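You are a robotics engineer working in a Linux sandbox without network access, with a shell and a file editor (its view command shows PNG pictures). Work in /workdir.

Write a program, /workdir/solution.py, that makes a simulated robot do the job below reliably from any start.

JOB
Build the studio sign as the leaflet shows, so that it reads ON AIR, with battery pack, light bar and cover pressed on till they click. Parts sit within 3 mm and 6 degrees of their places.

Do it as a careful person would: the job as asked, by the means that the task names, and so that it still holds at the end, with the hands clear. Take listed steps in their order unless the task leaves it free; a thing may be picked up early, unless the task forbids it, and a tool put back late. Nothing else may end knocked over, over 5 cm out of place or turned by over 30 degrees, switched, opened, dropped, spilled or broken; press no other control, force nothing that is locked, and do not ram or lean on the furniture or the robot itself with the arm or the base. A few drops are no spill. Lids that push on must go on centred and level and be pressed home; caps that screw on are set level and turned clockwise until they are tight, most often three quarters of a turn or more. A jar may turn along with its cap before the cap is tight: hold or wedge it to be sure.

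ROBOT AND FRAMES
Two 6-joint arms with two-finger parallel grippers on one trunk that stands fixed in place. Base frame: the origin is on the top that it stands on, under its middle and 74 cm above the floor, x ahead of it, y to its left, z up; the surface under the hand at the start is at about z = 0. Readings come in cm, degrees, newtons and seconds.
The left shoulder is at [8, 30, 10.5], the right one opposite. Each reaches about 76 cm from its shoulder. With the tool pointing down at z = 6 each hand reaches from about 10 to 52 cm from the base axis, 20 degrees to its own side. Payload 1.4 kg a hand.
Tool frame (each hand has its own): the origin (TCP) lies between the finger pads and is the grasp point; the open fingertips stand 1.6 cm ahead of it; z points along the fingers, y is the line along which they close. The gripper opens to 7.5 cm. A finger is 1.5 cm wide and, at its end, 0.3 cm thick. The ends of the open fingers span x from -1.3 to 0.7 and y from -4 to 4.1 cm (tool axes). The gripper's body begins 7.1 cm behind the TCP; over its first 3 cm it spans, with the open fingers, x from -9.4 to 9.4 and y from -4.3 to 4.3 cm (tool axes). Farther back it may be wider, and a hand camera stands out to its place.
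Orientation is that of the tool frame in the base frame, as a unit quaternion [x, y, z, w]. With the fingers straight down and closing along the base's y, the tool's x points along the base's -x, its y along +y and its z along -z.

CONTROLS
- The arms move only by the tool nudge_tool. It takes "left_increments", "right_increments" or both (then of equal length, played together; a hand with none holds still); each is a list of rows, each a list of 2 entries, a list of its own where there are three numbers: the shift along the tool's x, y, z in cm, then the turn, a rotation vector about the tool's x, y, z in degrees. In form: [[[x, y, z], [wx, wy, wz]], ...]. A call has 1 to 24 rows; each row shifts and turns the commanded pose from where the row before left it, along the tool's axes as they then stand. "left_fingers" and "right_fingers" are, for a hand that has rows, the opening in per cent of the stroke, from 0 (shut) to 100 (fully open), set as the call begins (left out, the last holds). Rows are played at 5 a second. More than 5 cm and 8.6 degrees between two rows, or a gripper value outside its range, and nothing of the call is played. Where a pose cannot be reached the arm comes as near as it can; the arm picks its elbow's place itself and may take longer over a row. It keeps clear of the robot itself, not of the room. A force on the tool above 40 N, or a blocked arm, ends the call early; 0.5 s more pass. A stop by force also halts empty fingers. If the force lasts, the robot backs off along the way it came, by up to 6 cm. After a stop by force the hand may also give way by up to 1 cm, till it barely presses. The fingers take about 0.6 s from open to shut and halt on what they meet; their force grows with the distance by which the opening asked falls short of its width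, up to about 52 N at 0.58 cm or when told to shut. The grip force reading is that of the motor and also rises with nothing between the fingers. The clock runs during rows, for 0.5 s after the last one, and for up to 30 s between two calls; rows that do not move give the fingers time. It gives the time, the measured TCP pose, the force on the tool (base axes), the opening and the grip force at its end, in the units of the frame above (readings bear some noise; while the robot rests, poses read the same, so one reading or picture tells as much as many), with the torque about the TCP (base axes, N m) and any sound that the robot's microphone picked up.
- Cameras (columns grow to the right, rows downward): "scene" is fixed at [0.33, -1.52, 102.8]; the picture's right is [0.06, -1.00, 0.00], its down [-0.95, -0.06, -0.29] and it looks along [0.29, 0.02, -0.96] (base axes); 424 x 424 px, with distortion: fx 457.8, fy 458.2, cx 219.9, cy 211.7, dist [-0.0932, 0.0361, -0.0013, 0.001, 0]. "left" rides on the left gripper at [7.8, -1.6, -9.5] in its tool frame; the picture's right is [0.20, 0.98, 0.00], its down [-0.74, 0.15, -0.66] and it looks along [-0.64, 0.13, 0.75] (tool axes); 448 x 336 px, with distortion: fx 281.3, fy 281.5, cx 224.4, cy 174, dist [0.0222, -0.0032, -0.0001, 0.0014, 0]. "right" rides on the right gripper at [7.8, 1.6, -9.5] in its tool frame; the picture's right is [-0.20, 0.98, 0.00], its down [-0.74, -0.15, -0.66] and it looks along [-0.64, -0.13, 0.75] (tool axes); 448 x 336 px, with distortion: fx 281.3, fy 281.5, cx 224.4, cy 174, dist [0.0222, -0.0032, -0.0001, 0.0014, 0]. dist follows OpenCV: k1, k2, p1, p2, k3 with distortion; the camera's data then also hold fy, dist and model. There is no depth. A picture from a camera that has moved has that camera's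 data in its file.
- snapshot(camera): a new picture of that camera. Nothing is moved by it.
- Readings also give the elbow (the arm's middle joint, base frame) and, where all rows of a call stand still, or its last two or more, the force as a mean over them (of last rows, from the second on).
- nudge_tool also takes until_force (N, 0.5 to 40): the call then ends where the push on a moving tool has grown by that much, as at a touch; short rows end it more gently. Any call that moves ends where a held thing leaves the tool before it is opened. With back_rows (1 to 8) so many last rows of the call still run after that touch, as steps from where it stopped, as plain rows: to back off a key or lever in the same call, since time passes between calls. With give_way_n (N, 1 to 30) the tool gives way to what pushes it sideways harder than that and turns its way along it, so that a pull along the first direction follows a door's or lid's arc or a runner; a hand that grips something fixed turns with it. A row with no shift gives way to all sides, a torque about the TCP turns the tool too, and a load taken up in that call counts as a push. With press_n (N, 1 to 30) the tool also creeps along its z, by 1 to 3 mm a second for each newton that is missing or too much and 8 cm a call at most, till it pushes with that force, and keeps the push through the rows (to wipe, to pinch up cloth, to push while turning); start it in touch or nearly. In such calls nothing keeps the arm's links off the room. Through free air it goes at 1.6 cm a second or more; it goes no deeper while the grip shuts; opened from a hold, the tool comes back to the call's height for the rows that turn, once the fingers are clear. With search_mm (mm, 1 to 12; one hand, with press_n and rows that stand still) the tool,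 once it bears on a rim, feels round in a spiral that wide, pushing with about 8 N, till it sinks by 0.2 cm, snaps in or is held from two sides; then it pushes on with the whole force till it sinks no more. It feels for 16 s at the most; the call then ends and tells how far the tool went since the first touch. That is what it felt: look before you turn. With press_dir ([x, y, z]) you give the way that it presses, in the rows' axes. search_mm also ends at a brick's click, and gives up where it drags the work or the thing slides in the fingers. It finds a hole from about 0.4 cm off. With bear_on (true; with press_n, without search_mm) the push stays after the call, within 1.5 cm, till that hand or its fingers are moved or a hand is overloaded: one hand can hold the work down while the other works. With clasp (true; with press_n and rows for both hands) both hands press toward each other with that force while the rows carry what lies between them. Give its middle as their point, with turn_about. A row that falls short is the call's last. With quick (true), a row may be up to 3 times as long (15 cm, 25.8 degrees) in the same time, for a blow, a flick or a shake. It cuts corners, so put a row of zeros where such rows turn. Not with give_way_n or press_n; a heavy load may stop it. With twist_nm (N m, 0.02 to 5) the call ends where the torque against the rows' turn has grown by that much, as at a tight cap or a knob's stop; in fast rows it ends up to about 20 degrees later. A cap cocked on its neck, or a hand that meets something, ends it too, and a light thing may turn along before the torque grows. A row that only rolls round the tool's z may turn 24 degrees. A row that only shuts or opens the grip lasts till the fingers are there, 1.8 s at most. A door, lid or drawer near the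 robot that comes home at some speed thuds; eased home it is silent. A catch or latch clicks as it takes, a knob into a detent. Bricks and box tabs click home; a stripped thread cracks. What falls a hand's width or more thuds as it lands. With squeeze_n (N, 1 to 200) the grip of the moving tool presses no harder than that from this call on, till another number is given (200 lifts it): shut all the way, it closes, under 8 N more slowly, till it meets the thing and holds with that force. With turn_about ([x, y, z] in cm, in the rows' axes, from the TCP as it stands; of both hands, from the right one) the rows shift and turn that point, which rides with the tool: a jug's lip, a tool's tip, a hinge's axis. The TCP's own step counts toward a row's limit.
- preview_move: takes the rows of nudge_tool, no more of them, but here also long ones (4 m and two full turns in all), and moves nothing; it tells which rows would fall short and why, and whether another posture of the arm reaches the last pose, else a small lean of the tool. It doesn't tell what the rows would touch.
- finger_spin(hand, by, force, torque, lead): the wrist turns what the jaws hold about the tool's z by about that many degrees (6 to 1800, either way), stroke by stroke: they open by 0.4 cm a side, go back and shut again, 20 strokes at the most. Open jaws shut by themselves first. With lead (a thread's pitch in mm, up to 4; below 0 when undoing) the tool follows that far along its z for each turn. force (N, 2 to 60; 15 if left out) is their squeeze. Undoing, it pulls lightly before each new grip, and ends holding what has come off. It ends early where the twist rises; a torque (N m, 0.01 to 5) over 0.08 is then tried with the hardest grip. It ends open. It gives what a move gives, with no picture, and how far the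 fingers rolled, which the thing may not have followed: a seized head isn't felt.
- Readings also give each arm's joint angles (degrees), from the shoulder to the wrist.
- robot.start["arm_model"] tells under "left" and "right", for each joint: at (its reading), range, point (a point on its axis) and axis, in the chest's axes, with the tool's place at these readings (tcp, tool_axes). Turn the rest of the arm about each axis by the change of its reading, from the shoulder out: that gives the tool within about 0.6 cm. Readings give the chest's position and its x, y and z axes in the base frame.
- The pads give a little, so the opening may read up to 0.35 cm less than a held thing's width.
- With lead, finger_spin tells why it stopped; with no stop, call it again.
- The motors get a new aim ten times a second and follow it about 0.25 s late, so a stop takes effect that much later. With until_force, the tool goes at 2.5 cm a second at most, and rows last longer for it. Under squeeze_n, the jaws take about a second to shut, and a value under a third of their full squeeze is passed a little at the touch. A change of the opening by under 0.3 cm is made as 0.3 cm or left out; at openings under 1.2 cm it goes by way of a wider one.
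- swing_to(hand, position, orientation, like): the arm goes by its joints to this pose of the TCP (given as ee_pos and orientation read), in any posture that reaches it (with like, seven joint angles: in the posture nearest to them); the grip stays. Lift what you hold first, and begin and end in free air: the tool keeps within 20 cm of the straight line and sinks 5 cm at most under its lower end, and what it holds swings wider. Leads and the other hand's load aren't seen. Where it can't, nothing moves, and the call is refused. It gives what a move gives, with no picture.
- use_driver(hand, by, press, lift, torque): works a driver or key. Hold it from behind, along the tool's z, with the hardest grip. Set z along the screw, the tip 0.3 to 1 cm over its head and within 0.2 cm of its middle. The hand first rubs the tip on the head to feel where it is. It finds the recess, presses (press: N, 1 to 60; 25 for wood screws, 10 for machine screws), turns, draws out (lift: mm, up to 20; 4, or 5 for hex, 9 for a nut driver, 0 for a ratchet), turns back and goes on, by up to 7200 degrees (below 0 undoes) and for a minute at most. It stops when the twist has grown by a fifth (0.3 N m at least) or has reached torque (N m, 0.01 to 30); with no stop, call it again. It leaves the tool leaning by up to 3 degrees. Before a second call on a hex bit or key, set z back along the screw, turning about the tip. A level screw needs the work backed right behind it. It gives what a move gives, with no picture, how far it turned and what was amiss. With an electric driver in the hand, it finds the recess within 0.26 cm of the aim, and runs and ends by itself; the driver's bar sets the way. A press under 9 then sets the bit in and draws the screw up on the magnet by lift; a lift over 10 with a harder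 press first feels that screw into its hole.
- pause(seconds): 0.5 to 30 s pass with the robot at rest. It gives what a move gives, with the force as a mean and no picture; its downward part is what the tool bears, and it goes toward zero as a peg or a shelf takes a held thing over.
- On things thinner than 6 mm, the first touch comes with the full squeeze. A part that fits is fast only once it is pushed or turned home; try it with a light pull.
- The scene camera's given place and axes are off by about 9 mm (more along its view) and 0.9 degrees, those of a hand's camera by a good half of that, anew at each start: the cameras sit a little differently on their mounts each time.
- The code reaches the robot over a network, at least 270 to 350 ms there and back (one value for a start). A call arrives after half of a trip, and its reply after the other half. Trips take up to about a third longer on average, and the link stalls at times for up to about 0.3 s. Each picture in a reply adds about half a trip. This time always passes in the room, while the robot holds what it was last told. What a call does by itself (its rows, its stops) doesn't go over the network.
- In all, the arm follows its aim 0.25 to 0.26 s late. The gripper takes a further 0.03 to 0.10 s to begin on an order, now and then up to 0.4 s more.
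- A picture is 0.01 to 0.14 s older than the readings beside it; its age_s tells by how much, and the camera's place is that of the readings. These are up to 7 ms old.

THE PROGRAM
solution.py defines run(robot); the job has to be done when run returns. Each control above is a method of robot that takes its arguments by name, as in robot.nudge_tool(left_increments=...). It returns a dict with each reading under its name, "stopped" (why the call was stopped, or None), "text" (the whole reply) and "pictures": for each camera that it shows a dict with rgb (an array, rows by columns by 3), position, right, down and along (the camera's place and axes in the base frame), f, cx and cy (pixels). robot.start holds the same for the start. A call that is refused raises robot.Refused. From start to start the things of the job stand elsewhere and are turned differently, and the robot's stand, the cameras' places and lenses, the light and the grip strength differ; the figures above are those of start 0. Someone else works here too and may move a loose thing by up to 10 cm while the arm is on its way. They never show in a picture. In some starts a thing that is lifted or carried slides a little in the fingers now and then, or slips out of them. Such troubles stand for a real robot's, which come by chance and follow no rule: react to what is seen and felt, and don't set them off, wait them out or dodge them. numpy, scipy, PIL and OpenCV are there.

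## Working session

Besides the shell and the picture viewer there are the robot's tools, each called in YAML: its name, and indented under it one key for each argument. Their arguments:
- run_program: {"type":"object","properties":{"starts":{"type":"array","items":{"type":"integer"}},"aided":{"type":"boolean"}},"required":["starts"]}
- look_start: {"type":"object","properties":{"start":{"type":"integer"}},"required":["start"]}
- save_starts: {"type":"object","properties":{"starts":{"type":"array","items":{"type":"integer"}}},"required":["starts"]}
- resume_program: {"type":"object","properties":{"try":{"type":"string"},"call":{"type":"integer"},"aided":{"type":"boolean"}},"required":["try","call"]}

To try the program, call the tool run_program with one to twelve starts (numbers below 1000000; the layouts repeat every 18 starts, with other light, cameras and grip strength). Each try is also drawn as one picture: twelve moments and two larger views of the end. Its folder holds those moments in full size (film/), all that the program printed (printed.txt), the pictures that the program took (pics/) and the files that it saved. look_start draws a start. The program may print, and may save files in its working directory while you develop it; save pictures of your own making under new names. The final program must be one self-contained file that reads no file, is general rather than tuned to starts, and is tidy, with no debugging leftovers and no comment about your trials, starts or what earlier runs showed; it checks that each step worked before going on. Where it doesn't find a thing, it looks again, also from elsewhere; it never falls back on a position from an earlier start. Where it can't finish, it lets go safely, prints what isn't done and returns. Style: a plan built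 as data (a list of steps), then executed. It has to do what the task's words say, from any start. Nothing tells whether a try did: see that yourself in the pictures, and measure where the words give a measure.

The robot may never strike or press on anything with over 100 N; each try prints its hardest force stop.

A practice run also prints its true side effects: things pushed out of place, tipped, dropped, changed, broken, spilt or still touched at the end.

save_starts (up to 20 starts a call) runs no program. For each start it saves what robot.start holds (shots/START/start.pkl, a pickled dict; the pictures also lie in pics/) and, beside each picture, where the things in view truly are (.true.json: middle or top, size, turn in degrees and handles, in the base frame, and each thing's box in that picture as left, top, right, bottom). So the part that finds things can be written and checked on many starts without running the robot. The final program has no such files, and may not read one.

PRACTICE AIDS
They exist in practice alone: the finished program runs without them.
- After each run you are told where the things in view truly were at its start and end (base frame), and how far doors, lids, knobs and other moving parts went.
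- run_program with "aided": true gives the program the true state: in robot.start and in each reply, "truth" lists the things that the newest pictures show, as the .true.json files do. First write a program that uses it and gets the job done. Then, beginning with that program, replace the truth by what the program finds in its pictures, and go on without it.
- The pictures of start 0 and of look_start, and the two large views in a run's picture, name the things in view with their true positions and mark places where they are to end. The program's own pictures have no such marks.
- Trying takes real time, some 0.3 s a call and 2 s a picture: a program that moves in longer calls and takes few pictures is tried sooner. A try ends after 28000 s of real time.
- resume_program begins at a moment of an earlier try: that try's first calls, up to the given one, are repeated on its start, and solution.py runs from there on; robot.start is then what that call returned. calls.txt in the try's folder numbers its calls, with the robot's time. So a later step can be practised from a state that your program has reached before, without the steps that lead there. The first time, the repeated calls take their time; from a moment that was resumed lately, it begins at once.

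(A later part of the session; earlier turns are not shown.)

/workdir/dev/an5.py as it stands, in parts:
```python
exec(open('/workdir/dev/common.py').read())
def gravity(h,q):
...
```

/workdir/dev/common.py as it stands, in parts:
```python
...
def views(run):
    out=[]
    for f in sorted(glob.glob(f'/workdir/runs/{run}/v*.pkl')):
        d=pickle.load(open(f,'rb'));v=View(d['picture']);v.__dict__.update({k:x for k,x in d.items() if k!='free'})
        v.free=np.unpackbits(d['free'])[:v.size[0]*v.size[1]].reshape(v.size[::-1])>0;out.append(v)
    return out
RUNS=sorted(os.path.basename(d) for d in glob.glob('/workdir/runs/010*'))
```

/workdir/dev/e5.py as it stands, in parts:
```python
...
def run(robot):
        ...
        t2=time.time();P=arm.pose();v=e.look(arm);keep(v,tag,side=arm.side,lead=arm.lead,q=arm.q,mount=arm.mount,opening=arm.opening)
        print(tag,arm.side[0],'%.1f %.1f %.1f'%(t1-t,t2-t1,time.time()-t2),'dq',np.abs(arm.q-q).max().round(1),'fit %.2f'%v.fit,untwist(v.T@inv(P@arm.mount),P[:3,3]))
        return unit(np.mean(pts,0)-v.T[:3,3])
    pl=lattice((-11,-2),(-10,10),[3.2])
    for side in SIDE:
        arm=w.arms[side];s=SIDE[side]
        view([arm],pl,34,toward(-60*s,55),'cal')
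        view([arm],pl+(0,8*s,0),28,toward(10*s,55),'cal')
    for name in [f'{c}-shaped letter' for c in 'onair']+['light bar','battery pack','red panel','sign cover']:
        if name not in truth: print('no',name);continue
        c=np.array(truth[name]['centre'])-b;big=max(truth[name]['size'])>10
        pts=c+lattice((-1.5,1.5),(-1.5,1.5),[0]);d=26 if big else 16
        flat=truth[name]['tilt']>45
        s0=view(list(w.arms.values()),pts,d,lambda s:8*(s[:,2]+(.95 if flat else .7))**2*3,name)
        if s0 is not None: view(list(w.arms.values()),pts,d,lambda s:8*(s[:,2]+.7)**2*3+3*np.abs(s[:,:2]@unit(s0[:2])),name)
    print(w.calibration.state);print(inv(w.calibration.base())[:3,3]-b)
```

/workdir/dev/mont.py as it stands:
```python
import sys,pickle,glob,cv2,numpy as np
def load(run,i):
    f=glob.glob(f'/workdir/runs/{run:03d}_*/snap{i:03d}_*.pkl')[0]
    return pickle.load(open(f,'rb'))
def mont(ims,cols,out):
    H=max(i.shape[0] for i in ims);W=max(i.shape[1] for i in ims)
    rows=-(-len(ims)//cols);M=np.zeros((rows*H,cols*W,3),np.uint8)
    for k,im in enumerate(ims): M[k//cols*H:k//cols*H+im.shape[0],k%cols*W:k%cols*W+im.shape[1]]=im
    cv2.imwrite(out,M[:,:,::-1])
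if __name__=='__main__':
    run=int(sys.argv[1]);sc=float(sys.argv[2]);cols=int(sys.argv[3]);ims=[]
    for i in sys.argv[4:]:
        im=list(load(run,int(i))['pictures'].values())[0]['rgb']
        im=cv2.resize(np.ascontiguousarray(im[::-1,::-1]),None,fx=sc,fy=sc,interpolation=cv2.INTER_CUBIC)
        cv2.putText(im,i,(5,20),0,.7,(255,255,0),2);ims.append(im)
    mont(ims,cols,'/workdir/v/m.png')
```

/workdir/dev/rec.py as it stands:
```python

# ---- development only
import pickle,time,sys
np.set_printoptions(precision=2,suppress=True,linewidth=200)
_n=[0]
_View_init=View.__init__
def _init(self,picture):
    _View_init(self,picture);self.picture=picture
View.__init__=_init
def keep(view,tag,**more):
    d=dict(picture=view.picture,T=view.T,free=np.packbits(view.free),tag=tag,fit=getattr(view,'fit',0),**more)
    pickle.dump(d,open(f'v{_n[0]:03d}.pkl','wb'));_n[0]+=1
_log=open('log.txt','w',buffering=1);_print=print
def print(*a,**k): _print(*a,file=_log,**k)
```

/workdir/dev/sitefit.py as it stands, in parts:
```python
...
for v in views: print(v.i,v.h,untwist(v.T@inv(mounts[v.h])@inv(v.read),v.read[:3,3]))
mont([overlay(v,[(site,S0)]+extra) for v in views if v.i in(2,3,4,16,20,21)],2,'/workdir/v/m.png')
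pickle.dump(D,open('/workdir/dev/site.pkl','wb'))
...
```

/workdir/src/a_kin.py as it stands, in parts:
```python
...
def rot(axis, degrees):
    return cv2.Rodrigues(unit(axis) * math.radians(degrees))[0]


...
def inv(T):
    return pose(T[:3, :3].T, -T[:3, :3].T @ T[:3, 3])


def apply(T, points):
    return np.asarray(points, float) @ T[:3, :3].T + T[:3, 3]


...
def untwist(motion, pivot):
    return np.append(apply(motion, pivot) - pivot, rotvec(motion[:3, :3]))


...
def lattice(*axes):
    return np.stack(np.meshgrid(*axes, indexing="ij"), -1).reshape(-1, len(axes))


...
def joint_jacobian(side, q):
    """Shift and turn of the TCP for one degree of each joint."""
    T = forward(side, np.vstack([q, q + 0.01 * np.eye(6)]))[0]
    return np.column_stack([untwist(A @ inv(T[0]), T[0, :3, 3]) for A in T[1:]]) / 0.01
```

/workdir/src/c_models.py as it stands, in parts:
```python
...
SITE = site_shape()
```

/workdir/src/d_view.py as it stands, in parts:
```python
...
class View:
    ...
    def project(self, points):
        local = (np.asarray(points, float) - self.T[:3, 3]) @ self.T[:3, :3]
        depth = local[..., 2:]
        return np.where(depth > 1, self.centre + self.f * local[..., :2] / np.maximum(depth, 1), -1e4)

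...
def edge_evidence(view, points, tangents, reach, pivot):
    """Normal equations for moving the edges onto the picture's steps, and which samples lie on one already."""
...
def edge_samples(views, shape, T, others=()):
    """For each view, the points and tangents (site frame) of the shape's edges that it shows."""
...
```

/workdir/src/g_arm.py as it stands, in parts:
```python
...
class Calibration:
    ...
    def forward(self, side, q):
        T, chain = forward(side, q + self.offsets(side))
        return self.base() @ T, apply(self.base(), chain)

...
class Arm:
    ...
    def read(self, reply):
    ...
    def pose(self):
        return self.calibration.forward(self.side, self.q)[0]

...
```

run_program:
  starts: [3,4]
  aided: true

```text
start 3: the program crashed; ended at 22 s after 16 calls; force stops 0; side effects: none; picture: runs/011_start3/film.png
truly, at the start (base frame, cm): o-shaped letter middle [17.4, 15.5, 2.9], turned 151.0 degrees; n-shaped letter middle [49.3, 29.2, 3.5], turned 85.0 degrees; a-shaped letter middle [40.1, 22.1, 3.5], turned 131.0 degrees; i-shaped letter middle [33.9, 35.2, 0.6], turned -154.0 degrees; r-shaped letter middle [17.3, 25.1, 0.6], turned 77.0 degrees; red panel middle [35.5, -22.3, 4.9], turned 0.0 degrees; light bar middle [46.5, 8.1, 1.3], turned -83.0 degrees; battery pack middle [43.7, -6.6, 2.0], turned -116.0 degrees; sign cover middle [35.5, -33.5, 1.9], turned 0.0 degrees; field recorder middle [48.0, 38.5, 3.1], turned -90.0 degrees; purple t-shirt middle [36.3, -51.2, 4.4], its own corners (two of the hem, then the upper outer ends) [[35.5, -41.8, 0.3], [38.1, -52.2, 0.2], [23.4, -43.1, 1.2], [42.2, -44.3, 0.1]], the middle of its top edge [33.1, -62.2, 0.5], 12% lying open; blue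 lead middle [33.4, 49.5, 0.3]; headphone amp middle [48.0, 51.5, 3.7], turned -90.0 degrees; purple lead middle [25.5, 49.5, 0.3]; blue work board middle [35.5, -4.0, 1.3], turned -90.0 degrees; sign plinth middle [29.1, -4.0, 6.1], turned -90.0 degrees
truly, at the end (base frame, cm): o-shaped letter middle [17.4, 15.5, 2.9], turned 151.0 degrees; n-shaped letter middle [49.3, 29.2, 3.5], turned 85.0 degrees; a-shaped letter middle [40.1, 22.1, 3.5], turned 131.0 degrees; i-shaped letter middle [33.9, 35.2, 0.6], turned -154.0 degrees; r-shaped letter middle [17.3, 25.1, 0.6], turned 77.0 degrees; red panel middle [35.5, -22.3, 4.9], turned 0.0 degrees; light bar middle [46.5, 8.1, 1.3], turned -83.0 degrees; battery pack middle [43.7, -6.6, 2.0], turned -116.0 degrees; sign cover middle [35.5, -33.5, 1.9], turned 0.0 degrees; purple lead middle [25.5, 49.5, 0.3]; purple plug middle [23.4, 63.4, 0.6], turned 0.0 degrees; purple plug middle [27.6, 63.4, 0.6], turned 0.0 degrees; purple t-shirt middle [36.3, -51.2, 4.4], its own corners (two of the hem, then the upper outer ends) [[35.5, -41.8, 0.3], [38.1, -52.2, 0.2], [23.4, -43.1, 1.2], [42.2, -44.3, 0.1]], the middle of its top edge [33.1, -62.2, 0.5], 12% lying open; blue lead middle [33.4, 49.5, 0.3]; blue plug middle [31.4, 64.5, 0.7], turned 0.0 degrees; blue plug middle [35.6, 64.5, 0.7], turned 0.0 degrees
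Traceback (most recent call last):
  File "solution.py", line 1162, in run
    b=np.array(truth['blue work board']['centre'])*(1,1,0);keep(v,'scene',truth=truth)
               ~~~~~^^^^^^^^^^^^^^^^^^^
KeyError: 'blue work board'

start 4: the program crashed; ended at 24 s after 16 calls; force stops 0; side effects: none; picture: runs/011_start4/film.png
truly, at the start (base frame, cm): o-shaped letter middle [17.5, -6.5, 0.6], turned 136.0 degrees; n-shaped letter middle [49.5, 19.6, 3.5], turned -39.0 degrees; a-shaped letter middle [40.1, 9.8, 3.5], turned 175.0 degrees; i-shaped letter middle [44.8, 8.4, 3.5], turned -85.0 degrees; r-shaped letter middle [21.2, 10.7, 3.5], turned 46.0 degrees; red panel middle [35.5, -32.3, 4.9], turned 0.0 degrees; light bar middle [42.3, -20.3, 1.3], turned 108.0 degrees; battery pack middle [43.1, -7.5, 2.0], turned 10.0 degrees; sign cover middle [35.5, -43.5, 1.9], turned 0.0 degrees; field recorder middle [48.0, 28.5, 3.1], turned -90.0 degrees; blue lead middle [33.4, 39.5, 0.3]; headphone amp middle [48.0, 41.5, 3.7], turned -90.0 degrees; blue work board middle [35.5, -14.0, 1.3], turned -90.0 degrees; purple lead middle [25.5, 39.5, 0.3]; sign plinth middle [29.1, -14.0, 6.1], turned -90.0 degrees; studio sign leaflet middle [61.2, -14.1, 13.3], turned -90.0 degrees
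truly, at the end (base frame, cm): o-shaped letter middle [17.5, -6.5, 0.6], turned 136.0 degrees; n-shaped letter middle [49.5, 19.6, 3.5], turned -39.0 degrees; a-shaped letter middle [40.1, 9.8, 3.5], turned 175.0 degrees; i-shaped letter middle [44.8, 8.4, 3.5], turned -85.0 degrees; r-shaped letter middle [21.2, 10.7, 3.5], turned 46.0 degrees; red panel middle [35.5, -32.3, 4.9], turned 0.0 degrees; light bar middle [42.3, -20.3, 1.3], turned 108.0 degrees; battery pack middle [43.1, -7.5, 2.0], turned 10.0 degrees; sign cover middle [35.5, -43.5, 1.9], turned 0.0 degrees; purple plug middle [23.4, 53.4, 0.6], turned 0.0 degrees; purple plug middle [27.6, 53.4, 0.6], turned 0.0 degrees; purple lead middle [25.5, 39.5, 0.3]; blue plug middle [31.4, 54.5, 0.7], turned 0.0 degrees; yellow plug middle [23.4, 68.3, 0.6], turned 180.0 degrees; blue lead middle [33.4, 39.5, 0.3]; blue plug middle [35.6, 54.5, 0.7], turned 0.0 degrees
Traceback (most recent call last):
  File "solution.py", line 1162, in run
    b=np.array(truth['blue work board']['centre'])*(1,1,0);keep(v,'scene',truth=truth)
               ~~~~~^^^^^^^^^^^^^^^^^^^
KeyError: 'blue work board'
```

```bash
cd /workdir; cat > dev/an6.py <<'E'
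exec(open('/workdir/dev/common.py').read())
for run in sorted(os.path.basename(d) for d in glob.glob('/workdir/runs/011*')):
    V=[v for v in views(run) if v.tag=='loop'];h=V[0].side;print(run,h,V[0].q)
    for j in range(6):
        vs=[v for v in V if v.j==j];v0=vs[0];T0=v0.T@inv(v0.mount);piv=T0[:3,3];out=[];oth=[]
        R=(T0@inv(forward(h,v0.q)[0]))[:3,:3];J=np.kron(np.eye(2),R)@joint_jacobian(h,v0.q)
        for v in vs:
            (_,p,t),=edge_samples([v],SITE,np.eye(4));H,g,fit=edge_evidence(v,p,t,2,piv)
            z=untwist(v.T@inv(v0.T),piv)-np.linalg.solve(H,g)
            if v is v0: z0=z
            dq=v.q-v0.q;r=z-z0-J@dq
            out.append((dq[j],(J[:,j]@H@r)/(J[:,j]@H@J[:,j])));oth.append(np.linalg.norm((r-J[:,j]*out[-1][1])[:3]))
        print(j,'read',np.array(out)[:,0]);print('  t-r ',np.array(out)[:,1],'other cm %.2f'%np.max(oth))
E
python3 dev/an6.py
```

```text
Traceback (most recent call last):
  File "/workdir/dev/an6.py", line 3, in <module>
    V=[v for v in views(run) if v.tag=='loop'];h=V[0].side;print(run,h,V[0].q)
                                                 ~^^^
IndexError: list index out of range
```

```bash
cd /workdir; python3 - <<'E'
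s=open('dev/e6.py').read()
s=s.replace("b=np.array(truth['blue work board']['centre'])*(1,1,0);","b=inv(w.calibration.stand)[:3,3];").replace("b[1]>-5","b[1]>-8")
open('dev/e6.py','w').write(s)
E
cat src/*.py dev/rec.py dev/e6.py > solution.py; sed -i 's/011\*/012*/' dev/an6.py
```

```text
(no output)
```

run_program:
  starts: [3,4]
  aided: true

```text
start 3: the program ran to its end; ended at 151 s after 154 calls; force stops 0; side effects: none; picture: runs/012_start3/film.png
truly, at the start (base frame, cm): o-shaped letter middle [17.4, 15.5, 2.9], turned 151.0 degrees; n-shaped letter middle [49.3, 29.2, 3.5], turned 85.0 degrees; a-shaped letter middle [40.1, 22.1, 3.5], turned 131.0 degrees; i-shaped letter middle [33.9, 35.2, 0.6], turned -154.0 degrees; r-shaped letter middle [17.3, 25.1, 0.6], turned 77.0 degrees; red panel middle [35.5, -22.3, 4.9], turned 0.0 degrees; light bar middle [46.5, 8.1, 1.3], turned -83.0 degrees; battery pack middle [43.7, -6.6, 2.0], turned -116.0 degrees; sign cover middle [35.5, -33.5, 1.9], turned 0.0 degrees; field recorder middle [48.0, 38.5, 3.1], turned -90.0 degrees; purple t-shirt middle [36.3, -51.2, 4.4], its own corners (two of the hem, then the upper outer ends) [[35.5, -41.8, 0.3], [38.1, -52.2, 0.2], [23.4, -43.1, 1.2], [42.2, -44.3, 0.1]], the middle of its top edge [33.1, -62.2, 0.5], 12% lying open; blue lead middle [33.4, 49.5, 0.3]; headphone amp middle [48.0, 51.5, 3.7], turned -90.0 degrees; purple lead middle [25.5, 49.5, 0.3]; blue work board middle [35.5, -4.0, 1.3], turned -90.0 degrees; sign plinth middle [29.1, -4.0, 6.1], turned -90.0 degrees
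truly, at the end (base frame, cm): n-shaped letter middle [49.3, 29.2, 3.5], turned 85.0 degrees; a-shaped letter middle [40.1, 22.1, 3.5], turned 131.0 degrees; i-shaped letter middle [33.9, 35.2, 0.6], turned -154.0 degrees; red panel middle [35.5, -22.3, 4.9], turned 0.0 degrees; light bar middle [46.5, 8.1, 1.3], turned -83.0 degrees; battery pack middle [43.7, -6.6, 2.0], turned -116.0 degrees; sign cover middle [35.5, -33.5, 1.9], turned 0.0 degrees; sign plinth middle [29.1, -4.0, 6.1], turned -90.0 degrees; blue work board middle [35.5, -4.0, 1.3], turned -90.0 degrees; purple t-shirt middle [36.3, -51.2, 4.4], its own corners (two of the hem, then the upper outer ends) [[35.5, -41.8, 0.3], [38.1, -52.2, 0.2], [23.4, -43.1, 1.2], [42.2, -44.3, 0.1]], the middle of its top edge [33.1, -62.2, 0.5], 12% lying open; studio sign leaflet middle [61.8, -6.7, 13.3], turned -91.0 degrees

start 4: the program ran to its end; ended at 173 s after 155 calls; force stops 0; side effects: none; picture: runs/012_start4/film.png
truly, at the start (base frame, cm): o-shaped letter middle [17.5, -6.5, 0.6], turned 136.0 degrees; n-shaped letter middle [49.5, 19.6, 3.5], turned -39.0 degrees; a-shaped letter middle [40.1, 9.8, 3.5], turned 175.0 degrees; i-shaped letter middle [44.8, 8.4, 3.5], turned -85.0 degrees; r-shaped letter middle [21.2, 10.7, 3.5], turned 46.0 degrees; red panel middle [35.5, -32.3, 4.9], turned 0.0 degrees; light bar middle [42.3, -20.3, 1.3], turned 108.0 degrees; battery pack middle [43.1, -7.5, 2.0], turned 10.0 degrees; sign cover middle [35.5, -43.5, 1.9], turned 0.0 degrees; field recorder middle [48.0, 28.5, 3.1], turned -90.0 degrees; blue lead middle [33.4, 39.5, 0.3]; headphone amp middle [48.0, 41.5, 3.7], turned -90.0 degrees; blue work board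 middle [35.5, -14.0, 1.3], turned -90.0 degrees; purple lead middle [25.5, 39.5, 0.3]; sign plinth middle [29.1, -14.0, 6.1], turned -90.0 degrees; studio sign leaflet middle [61.2, -14.1, 13.3], turned -90.0 degrees
truly, at the end (base frame, cm): o-shaped letter middle [17.5, -6.5, 0.6], turned 136.0 degrees; n-shaped letter middle [49.5, 19.6, 3.5], turned -39.0 degrees; a-shaped letter middle [40.1, 9.8, 3.5], turned 175.0 degrees; i-shaped letter middle [44.8, 8.4, 3.5], turned -85.0 degrees; r-shaped letter middle [21.2, 10.7, 3.5], turned 46.0 degrees; red panel middle [35.5, -32.3, 4.9], turned 0.0 degrees; light bar middle [42.3, -20.3, 1.3], turned 108.0 degrees; battery pack middle [43.1, -7.5, 2.0], turned 10.0 degrees; sign cover middle [35.5, -43.5, 1.9], turned 0.0 degrees; sign plinth middle [29.1, -14.0, 6.1], turned -90.0 degrees; blue work board middle [35.5, -14.0, 1.3], turned -90.0 degrees; purple plug middle [23.4, 53.4, 0.6], turned 0.0 degrees; purple plug middle [27.6, 53.4, 0.6], turned 0.0 degrees; purple lead middle [25.5, 39.5, 0.3]; blue plug middle [31.4, 54.5, 0.7], turned 0.0 degrees; yellow plug middle [23.4, 68.3, 0.6], turned 180.0 degrees
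```

```bash
cd /workdir; python3 dev/an6.py
```

```text
012_start3 left [ 58.1   31.98  63.5   69.3   82.85 -32.5 ]
0 read [ 0.   -0.24 -0.34 -0.38 -0.76 -1.12 -0.84 -0.77 -0.74 -0.36 -0.02]
  t-r  [0.   0.27 0.35 0.39 0.39 0.35 0.08 0.03 0.01 0.03 0.  ] other cm 0.14
1 read [ 0.   -0.13 -0.14 -0.17 -0.23 -0.26 -0.04 -0.04 -0.01  0.02  1.08]
  t-r  [ 0.    0.14  0.15  0.16  0.22  0.22 -0.02 -0.03 -0.05 -0.05 -0.02] other cm 0.05
2 read [ 0.   -0.85 -1.82 -2.5  -2.61 -3.23 -3.22 -2.91 -2.86 -2.81 -2.8 ]
  t-r  [0.   0.03 0.07 0.13 0.16 0.19 0.17 0.11 0.1  0.05 0.09] other cm 0.10
3 read [ 0.   -0.05 -0.03 -0.47 -0.76 -0.75 -0.67 -0.09  0.36  0.66  1.07]
  t-r  [ 0.    0.08  0.14  0.16  0.18  0.14  0.05 -0.05  0.05 -0.    0.03] other cm 0.08
4 read [ 0.   -0.27 -0.29 -0.3  -1.   -1.65 -1.54 -1.38 -1.38 -1.22 -0.66]
  t-r  [ 0.    0.17  0.27  0.32  0.22  0.2  -0.04  0.04 -0.06 -0.16 -0.05] other cm 0.08
5 read [ 0.   -0.11 -0.37 -0.38 -0.78 -1.2  -1.08 -0.81 -0.77 -0.52 -0.2 ]
  t-r  [ 0.    0.09 -0.01  0.02 -0.02  0.02 -0.07 -0.08 -0.13 -0.14 -0.12] other cm 0.09
012_start4 right [ 33.95   1.22 107.07  63.62  79.27 -58.06]
0 read [ 0.   -0.31 -0.41 -0.77 -0.93 -1.52 -1.28 -1.18 -1.16 -0.81 -0.49]
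  t-r  [ 0.    0.3   0.34  0.31  0.33  0.3   0.05 -0.04 -0.06 -0.03 -0.06] other cm 0.05
1 read [ 0.   -0.09 -0.86 -1.23 -1.55 -2.06 -2.02 -2.01 -1.52 -1.03 -0.4 ]
  t-r  [0.   0.13 0.17 0.19 0.22 0.17 0.12 0.09 0.08 0.08 0.1 ] other cm 0.09
2 read [ 0.   -0.03 -0.07 -0.13 -0.35 -0.89 -0.87 -0.29 -0.06  0.53  1.33]
  t-r  [ 0.    0.04  0.06  0.08  0.09  0.08  0.03 -0.02 -0.03  0.    0.03] other cm 0.06
3 read [ 0.   -0.59 -0.86 -0.87 -1.69 -2.55 -2.51 -2.44 -2.43 -2.06 -1.76]
  t-r  [0.   0.08 0.11 0.11 0.14 0.19 0.13 0.19 0.18 0.1  0.02] other cm 0.09
4 read [ 0.   -0.2  -0.21 -0.24 -0.69 -1.04 -0.84 -0.84 -0.83 -0.23  0.39]
  t-r  [ 0.    0.34  0.26  0.31  0.3   0.23  0.2   0.08 -0.19  0.13  0.15] other cm 0.04
5 read [ 0.   -0.13 -0.47 -0.75 -0.97 -1.83 -1.71 -1.71 -1.53 -1.51 -1.24]
  t-r  [0.   0.11 0.1  0.15 0.17 0.06 0.02 0.02 0.03 0.03 0.02] other cm 0.06
```

```bash
cd /workdir; cat > dev/rect.py <<'E'
exec(open('/workdir/dev/common.py').read())
def rectify(v,T,xs,zs,y):
    P=apply(T,lattice(xs,[y],zs)).reshape(len(xs),len(zs),3).transpose(1,0,2)[::-1]
    return np.clip(cv2.remap(v.rgb,v.project(P).astype(np.float32),None,cv2.INTER_CUBIC),0,255).astype(np.uint8)
ims=[]
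for c in 'onair':
    out=[]
    for run in RUNS+['009_start4']:
        V=views(run);tr=V[0].truth;b=np.array(tr['blue work board']['centre'])*(1,1,0);t=tr.get(f'{c}-shaped letter')
        for v in V:
            if v.tag!=f'{c}-shaped letter' or t is None: continue
            ce=np.array(t['centre'])-b
            if t['tilt']==0: T=pose(rot(Z,t['yaw']),ce)
            elif t['tilt']<93: T=pose(rot(Z,t['yaw']+90)@rot(X,90),ce)
            else: continue
            d=apply(inv(T),v.T[:3,3]);out.append((abs(d[1])/np.linalg.norm(d)**2,v,T,np.sign(d[1]),run,t))
    out.sort(key=lambda o:-o[0])
    for q,v,T,s,run,t in out[:4]:
        im=rectify(v,T,np.arange(-3.5,3.5,.02),np.arange(-3.5,3.5,.02),.55*s);im=(255*(im/255)**.75).astype(np.uint8)
        cv2.putText(im,f"{run[9:]} t{t['tilt']} s{s:.0f}",(3,14),0,.5,(255,255,0),1);ims.append(im)
mont(ims,4,'/workdir/v/m.png')
E
python3 dev/rect.py
```

```text
(no output)
```

View /workdir/v/m.png

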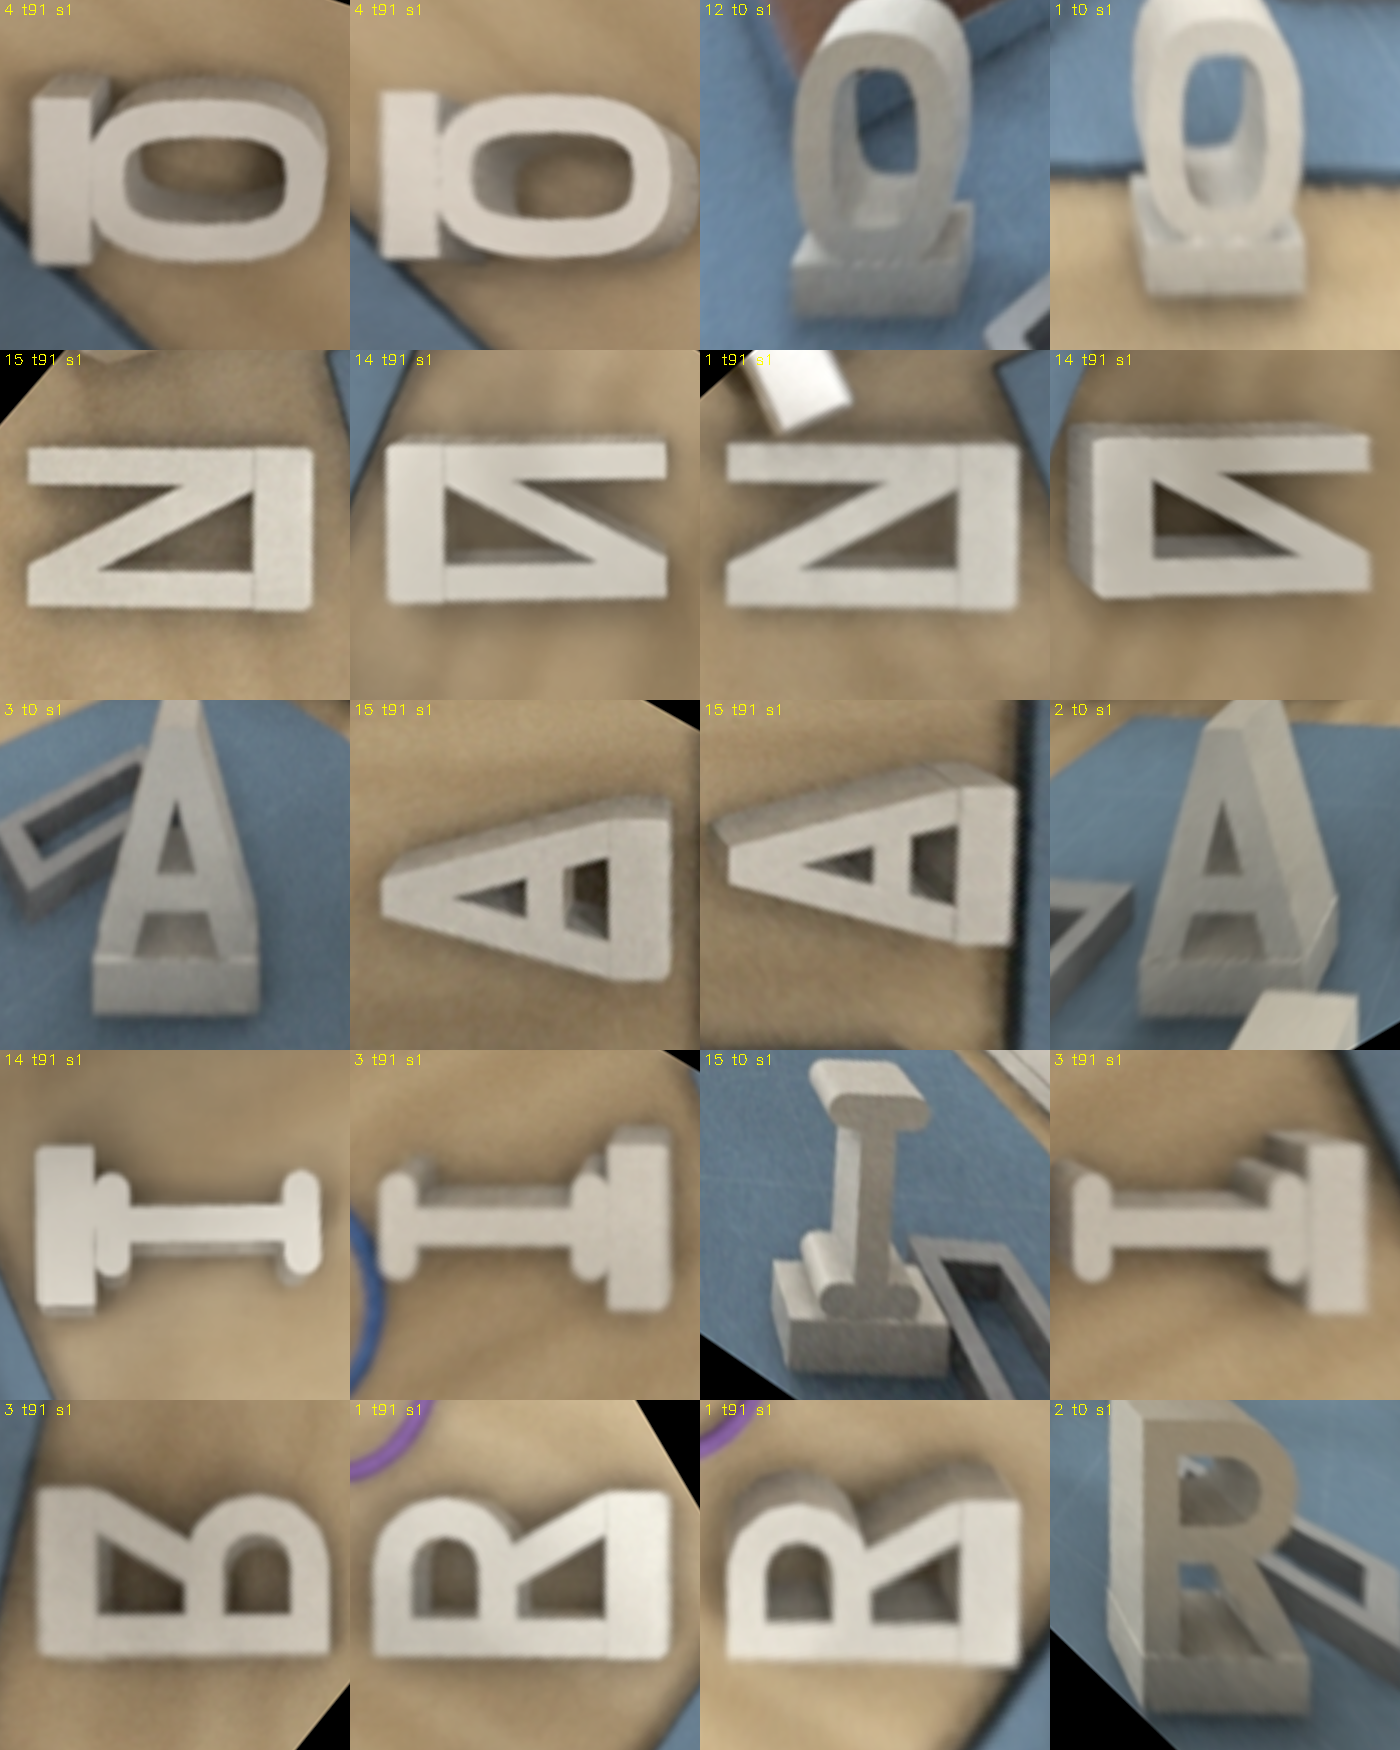

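```bash
cd /workdir; ls -la . src dev runs | head -100; wc -l src/*.py
```

```text
.:
total 92
drwxr-xr-x  9 agent agent  4096 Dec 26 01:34 .
drwxr-xr-x 22 root  root   4096 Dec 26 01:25 ..
drwxr-xr-x  2 agent agent  4096 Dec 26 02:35 dev
drwxr-xr-x  2 agent agent  4096 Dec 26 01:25 pics
drwxr-xr-x 24 agent agent  4096 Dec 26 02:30 runs
drwxr-xr-x 20 agent agent  4096 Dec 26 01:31 shots
-rw-r--r--  1 agent agent 55562 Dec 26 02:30 solution.py
drwxr-xr-x  2 agent agent  4096 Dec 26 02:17 src
drwxr-xr-x  3 agent agent  4096 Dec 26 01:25 start0
drwxr-xr-x  2 agent agent  4096 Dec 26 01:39 v

dev:
total 96
drwxr-xr-x 2 agent agent 4096 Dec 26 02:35 .
drwxr-xr-x 9 agent agent 4096 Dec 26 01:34 ..
-rw-r--r-- 1 agent agent 3941 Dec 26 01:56 a_kin_old.py
-rw-r--r-- 1 agent agent  606 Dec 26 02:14 an4.py
-rw-r--r-- 1 agent agent 1704 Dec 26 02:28 an5.py
-rw-r--r-- 1 agent agent  873 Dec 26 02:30 an6.py
-rw-r--r-- 1 agent agent 3177 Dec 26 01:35 base0.py
-rw-r--r-- 1 agent agent 1291 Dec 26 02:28 common.py
-rw-r--r-- 1 agent agent  658 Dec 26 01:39 crop.py
-rw-r--r-- 1 agent agent 1308 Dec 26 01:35 e1.py
-rw-r--r-- 1 agent agent 1494 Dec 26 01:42 e2.py
-rw-r--r-- 1 agent agent 2200 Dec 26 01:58 e3.py
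-rw-r--r-- 1 agent agent 1185 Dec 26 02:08 e4.py
-rw-r--r-- 1 agent agent 2292 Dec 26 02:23 e5.py
-rw-r--r-- 1 agent agent 1465 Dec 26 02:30 e6.py
-rw-r--r-- 1 agent agent 3968 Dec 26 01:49 fingerfit.py
-rw-r--r-- 1 agent agent  581 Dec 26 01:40 grid.py
-rw-r--r-- 1 agent agent  867 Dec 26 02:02 lay.py
-rw-r--r-- 1 agent agent  854 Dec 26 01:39 mont.py
-rw-r--r-- 1 agent agent  527 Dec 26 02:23 rec.py
-rw-r--r-- 1 agent agent 1159 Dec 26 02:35 rect.py
-rw-r--r-- 1 agent agent 1328 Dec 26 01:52 site.pkl
-rw-r--r-- 1 agent agent 5880 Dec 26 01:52 sitefit.py

runs:
total 96
drwxr-xr-x 24 agent agent 4096 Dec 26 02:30 .
drwxr-xr-x  9 agent agent 4096 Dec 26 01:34 ..
drwxr-xr-x  3 agent agent 4096 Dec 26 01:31 002_start1
drwxr-xr-x  4 agent agent 4096 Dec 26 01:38 003_start0
drwxr-xr-x  4 agent agent 4096 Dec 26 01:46 004_start0
drwxr-xr-x  4 agent agent 4096 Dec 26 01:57 005_start0
drwxr-xr-x  4 agent agent 4096 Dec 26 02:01 006_start0
drwxr-xr-x  4 agent agent 4096 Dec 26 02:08 007_start0
drwxr-xr-x  4 agent agent 4096 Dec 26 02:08 007_start1
drwxr-xr-x  4 agent agent 4096 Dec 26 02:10 008_start0
drwxr-xr-x  4 agent agent 4096 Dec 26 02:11 008_start1
drwxr-xr-x  4 agent agent 4096 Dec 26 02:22 009_start4
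drwxr-xr-x  4 agent agent 4096 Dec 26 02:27 010_start1
drwxr-xr-x  4 agent agent 4096 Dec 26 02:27 010_start12
drwxr-xr-x  4 agent agent 4096 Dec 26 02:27 010_start14
drwxr-xr-x  4 agent agent 4096 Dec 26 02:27 010_start15
drwxr-xr-x  4 agent agent 4096 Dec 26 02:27 010_start2
drwxr-xr-x  4 agent agent 4096 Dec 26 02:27 010_start3
drwxr-xr-x  4 agent agent 4096 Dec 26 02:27 010_start8
drwxr-xr-x  4 agent agent 4096 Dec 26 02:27 010_start9
drwxr-xr-x  4 agent agent 4096 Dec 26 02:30 011_start3
drwxr-xr-x  4 agent agent 4096 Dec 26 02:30 011_start4
drwxr-xr-x  4 agent agent 4096 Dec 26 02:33 012_start3
drwxr-xr-x  4 agent agent 4096 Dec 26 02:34 012_start4

src:
total 80
drwxr-xr-x 2 agent agent  4096 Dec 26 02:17 .
drwxr-xr-x 9 agent agent  4096 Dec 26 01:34 ..
-rw-r--r-- 1 agent agent  5192 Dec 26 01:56 a_kin.py
-rw-r--r-- 1 agent agent  4838 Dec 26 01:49 b_shapes.py
-rw-r--r-- 1 agent agent  1498 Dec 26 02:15 c_models.py
-rw-r--r-- 1 agent agent 11954 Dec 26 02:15 d_view.py
-rw-r--r-- 1 agent agent  2763 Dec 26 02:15 e_hand.py
-rw-r--r-- 1 agent agent  5226 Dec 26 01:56 f_space.py
-rw-r--r-- 1 agent agent  9020 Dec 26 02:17 g_arm.py
-rw-r--r-- 1 agent agent  5629 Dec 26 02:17 h_world.py
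-rw-r--r-- 1 agent agent  7450 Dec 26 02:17 i_eyes.py
  151 src/a_kin.py
  107 src/b_shapes.py
   27 src/c_models.py
  226 src/d_view.py
   58 src/e_hand.py
  123 src/f_space.py
  186 src/g_arm.py
  104 src/h_world.py
  154 src/i_eyes.py
 1136 total
```

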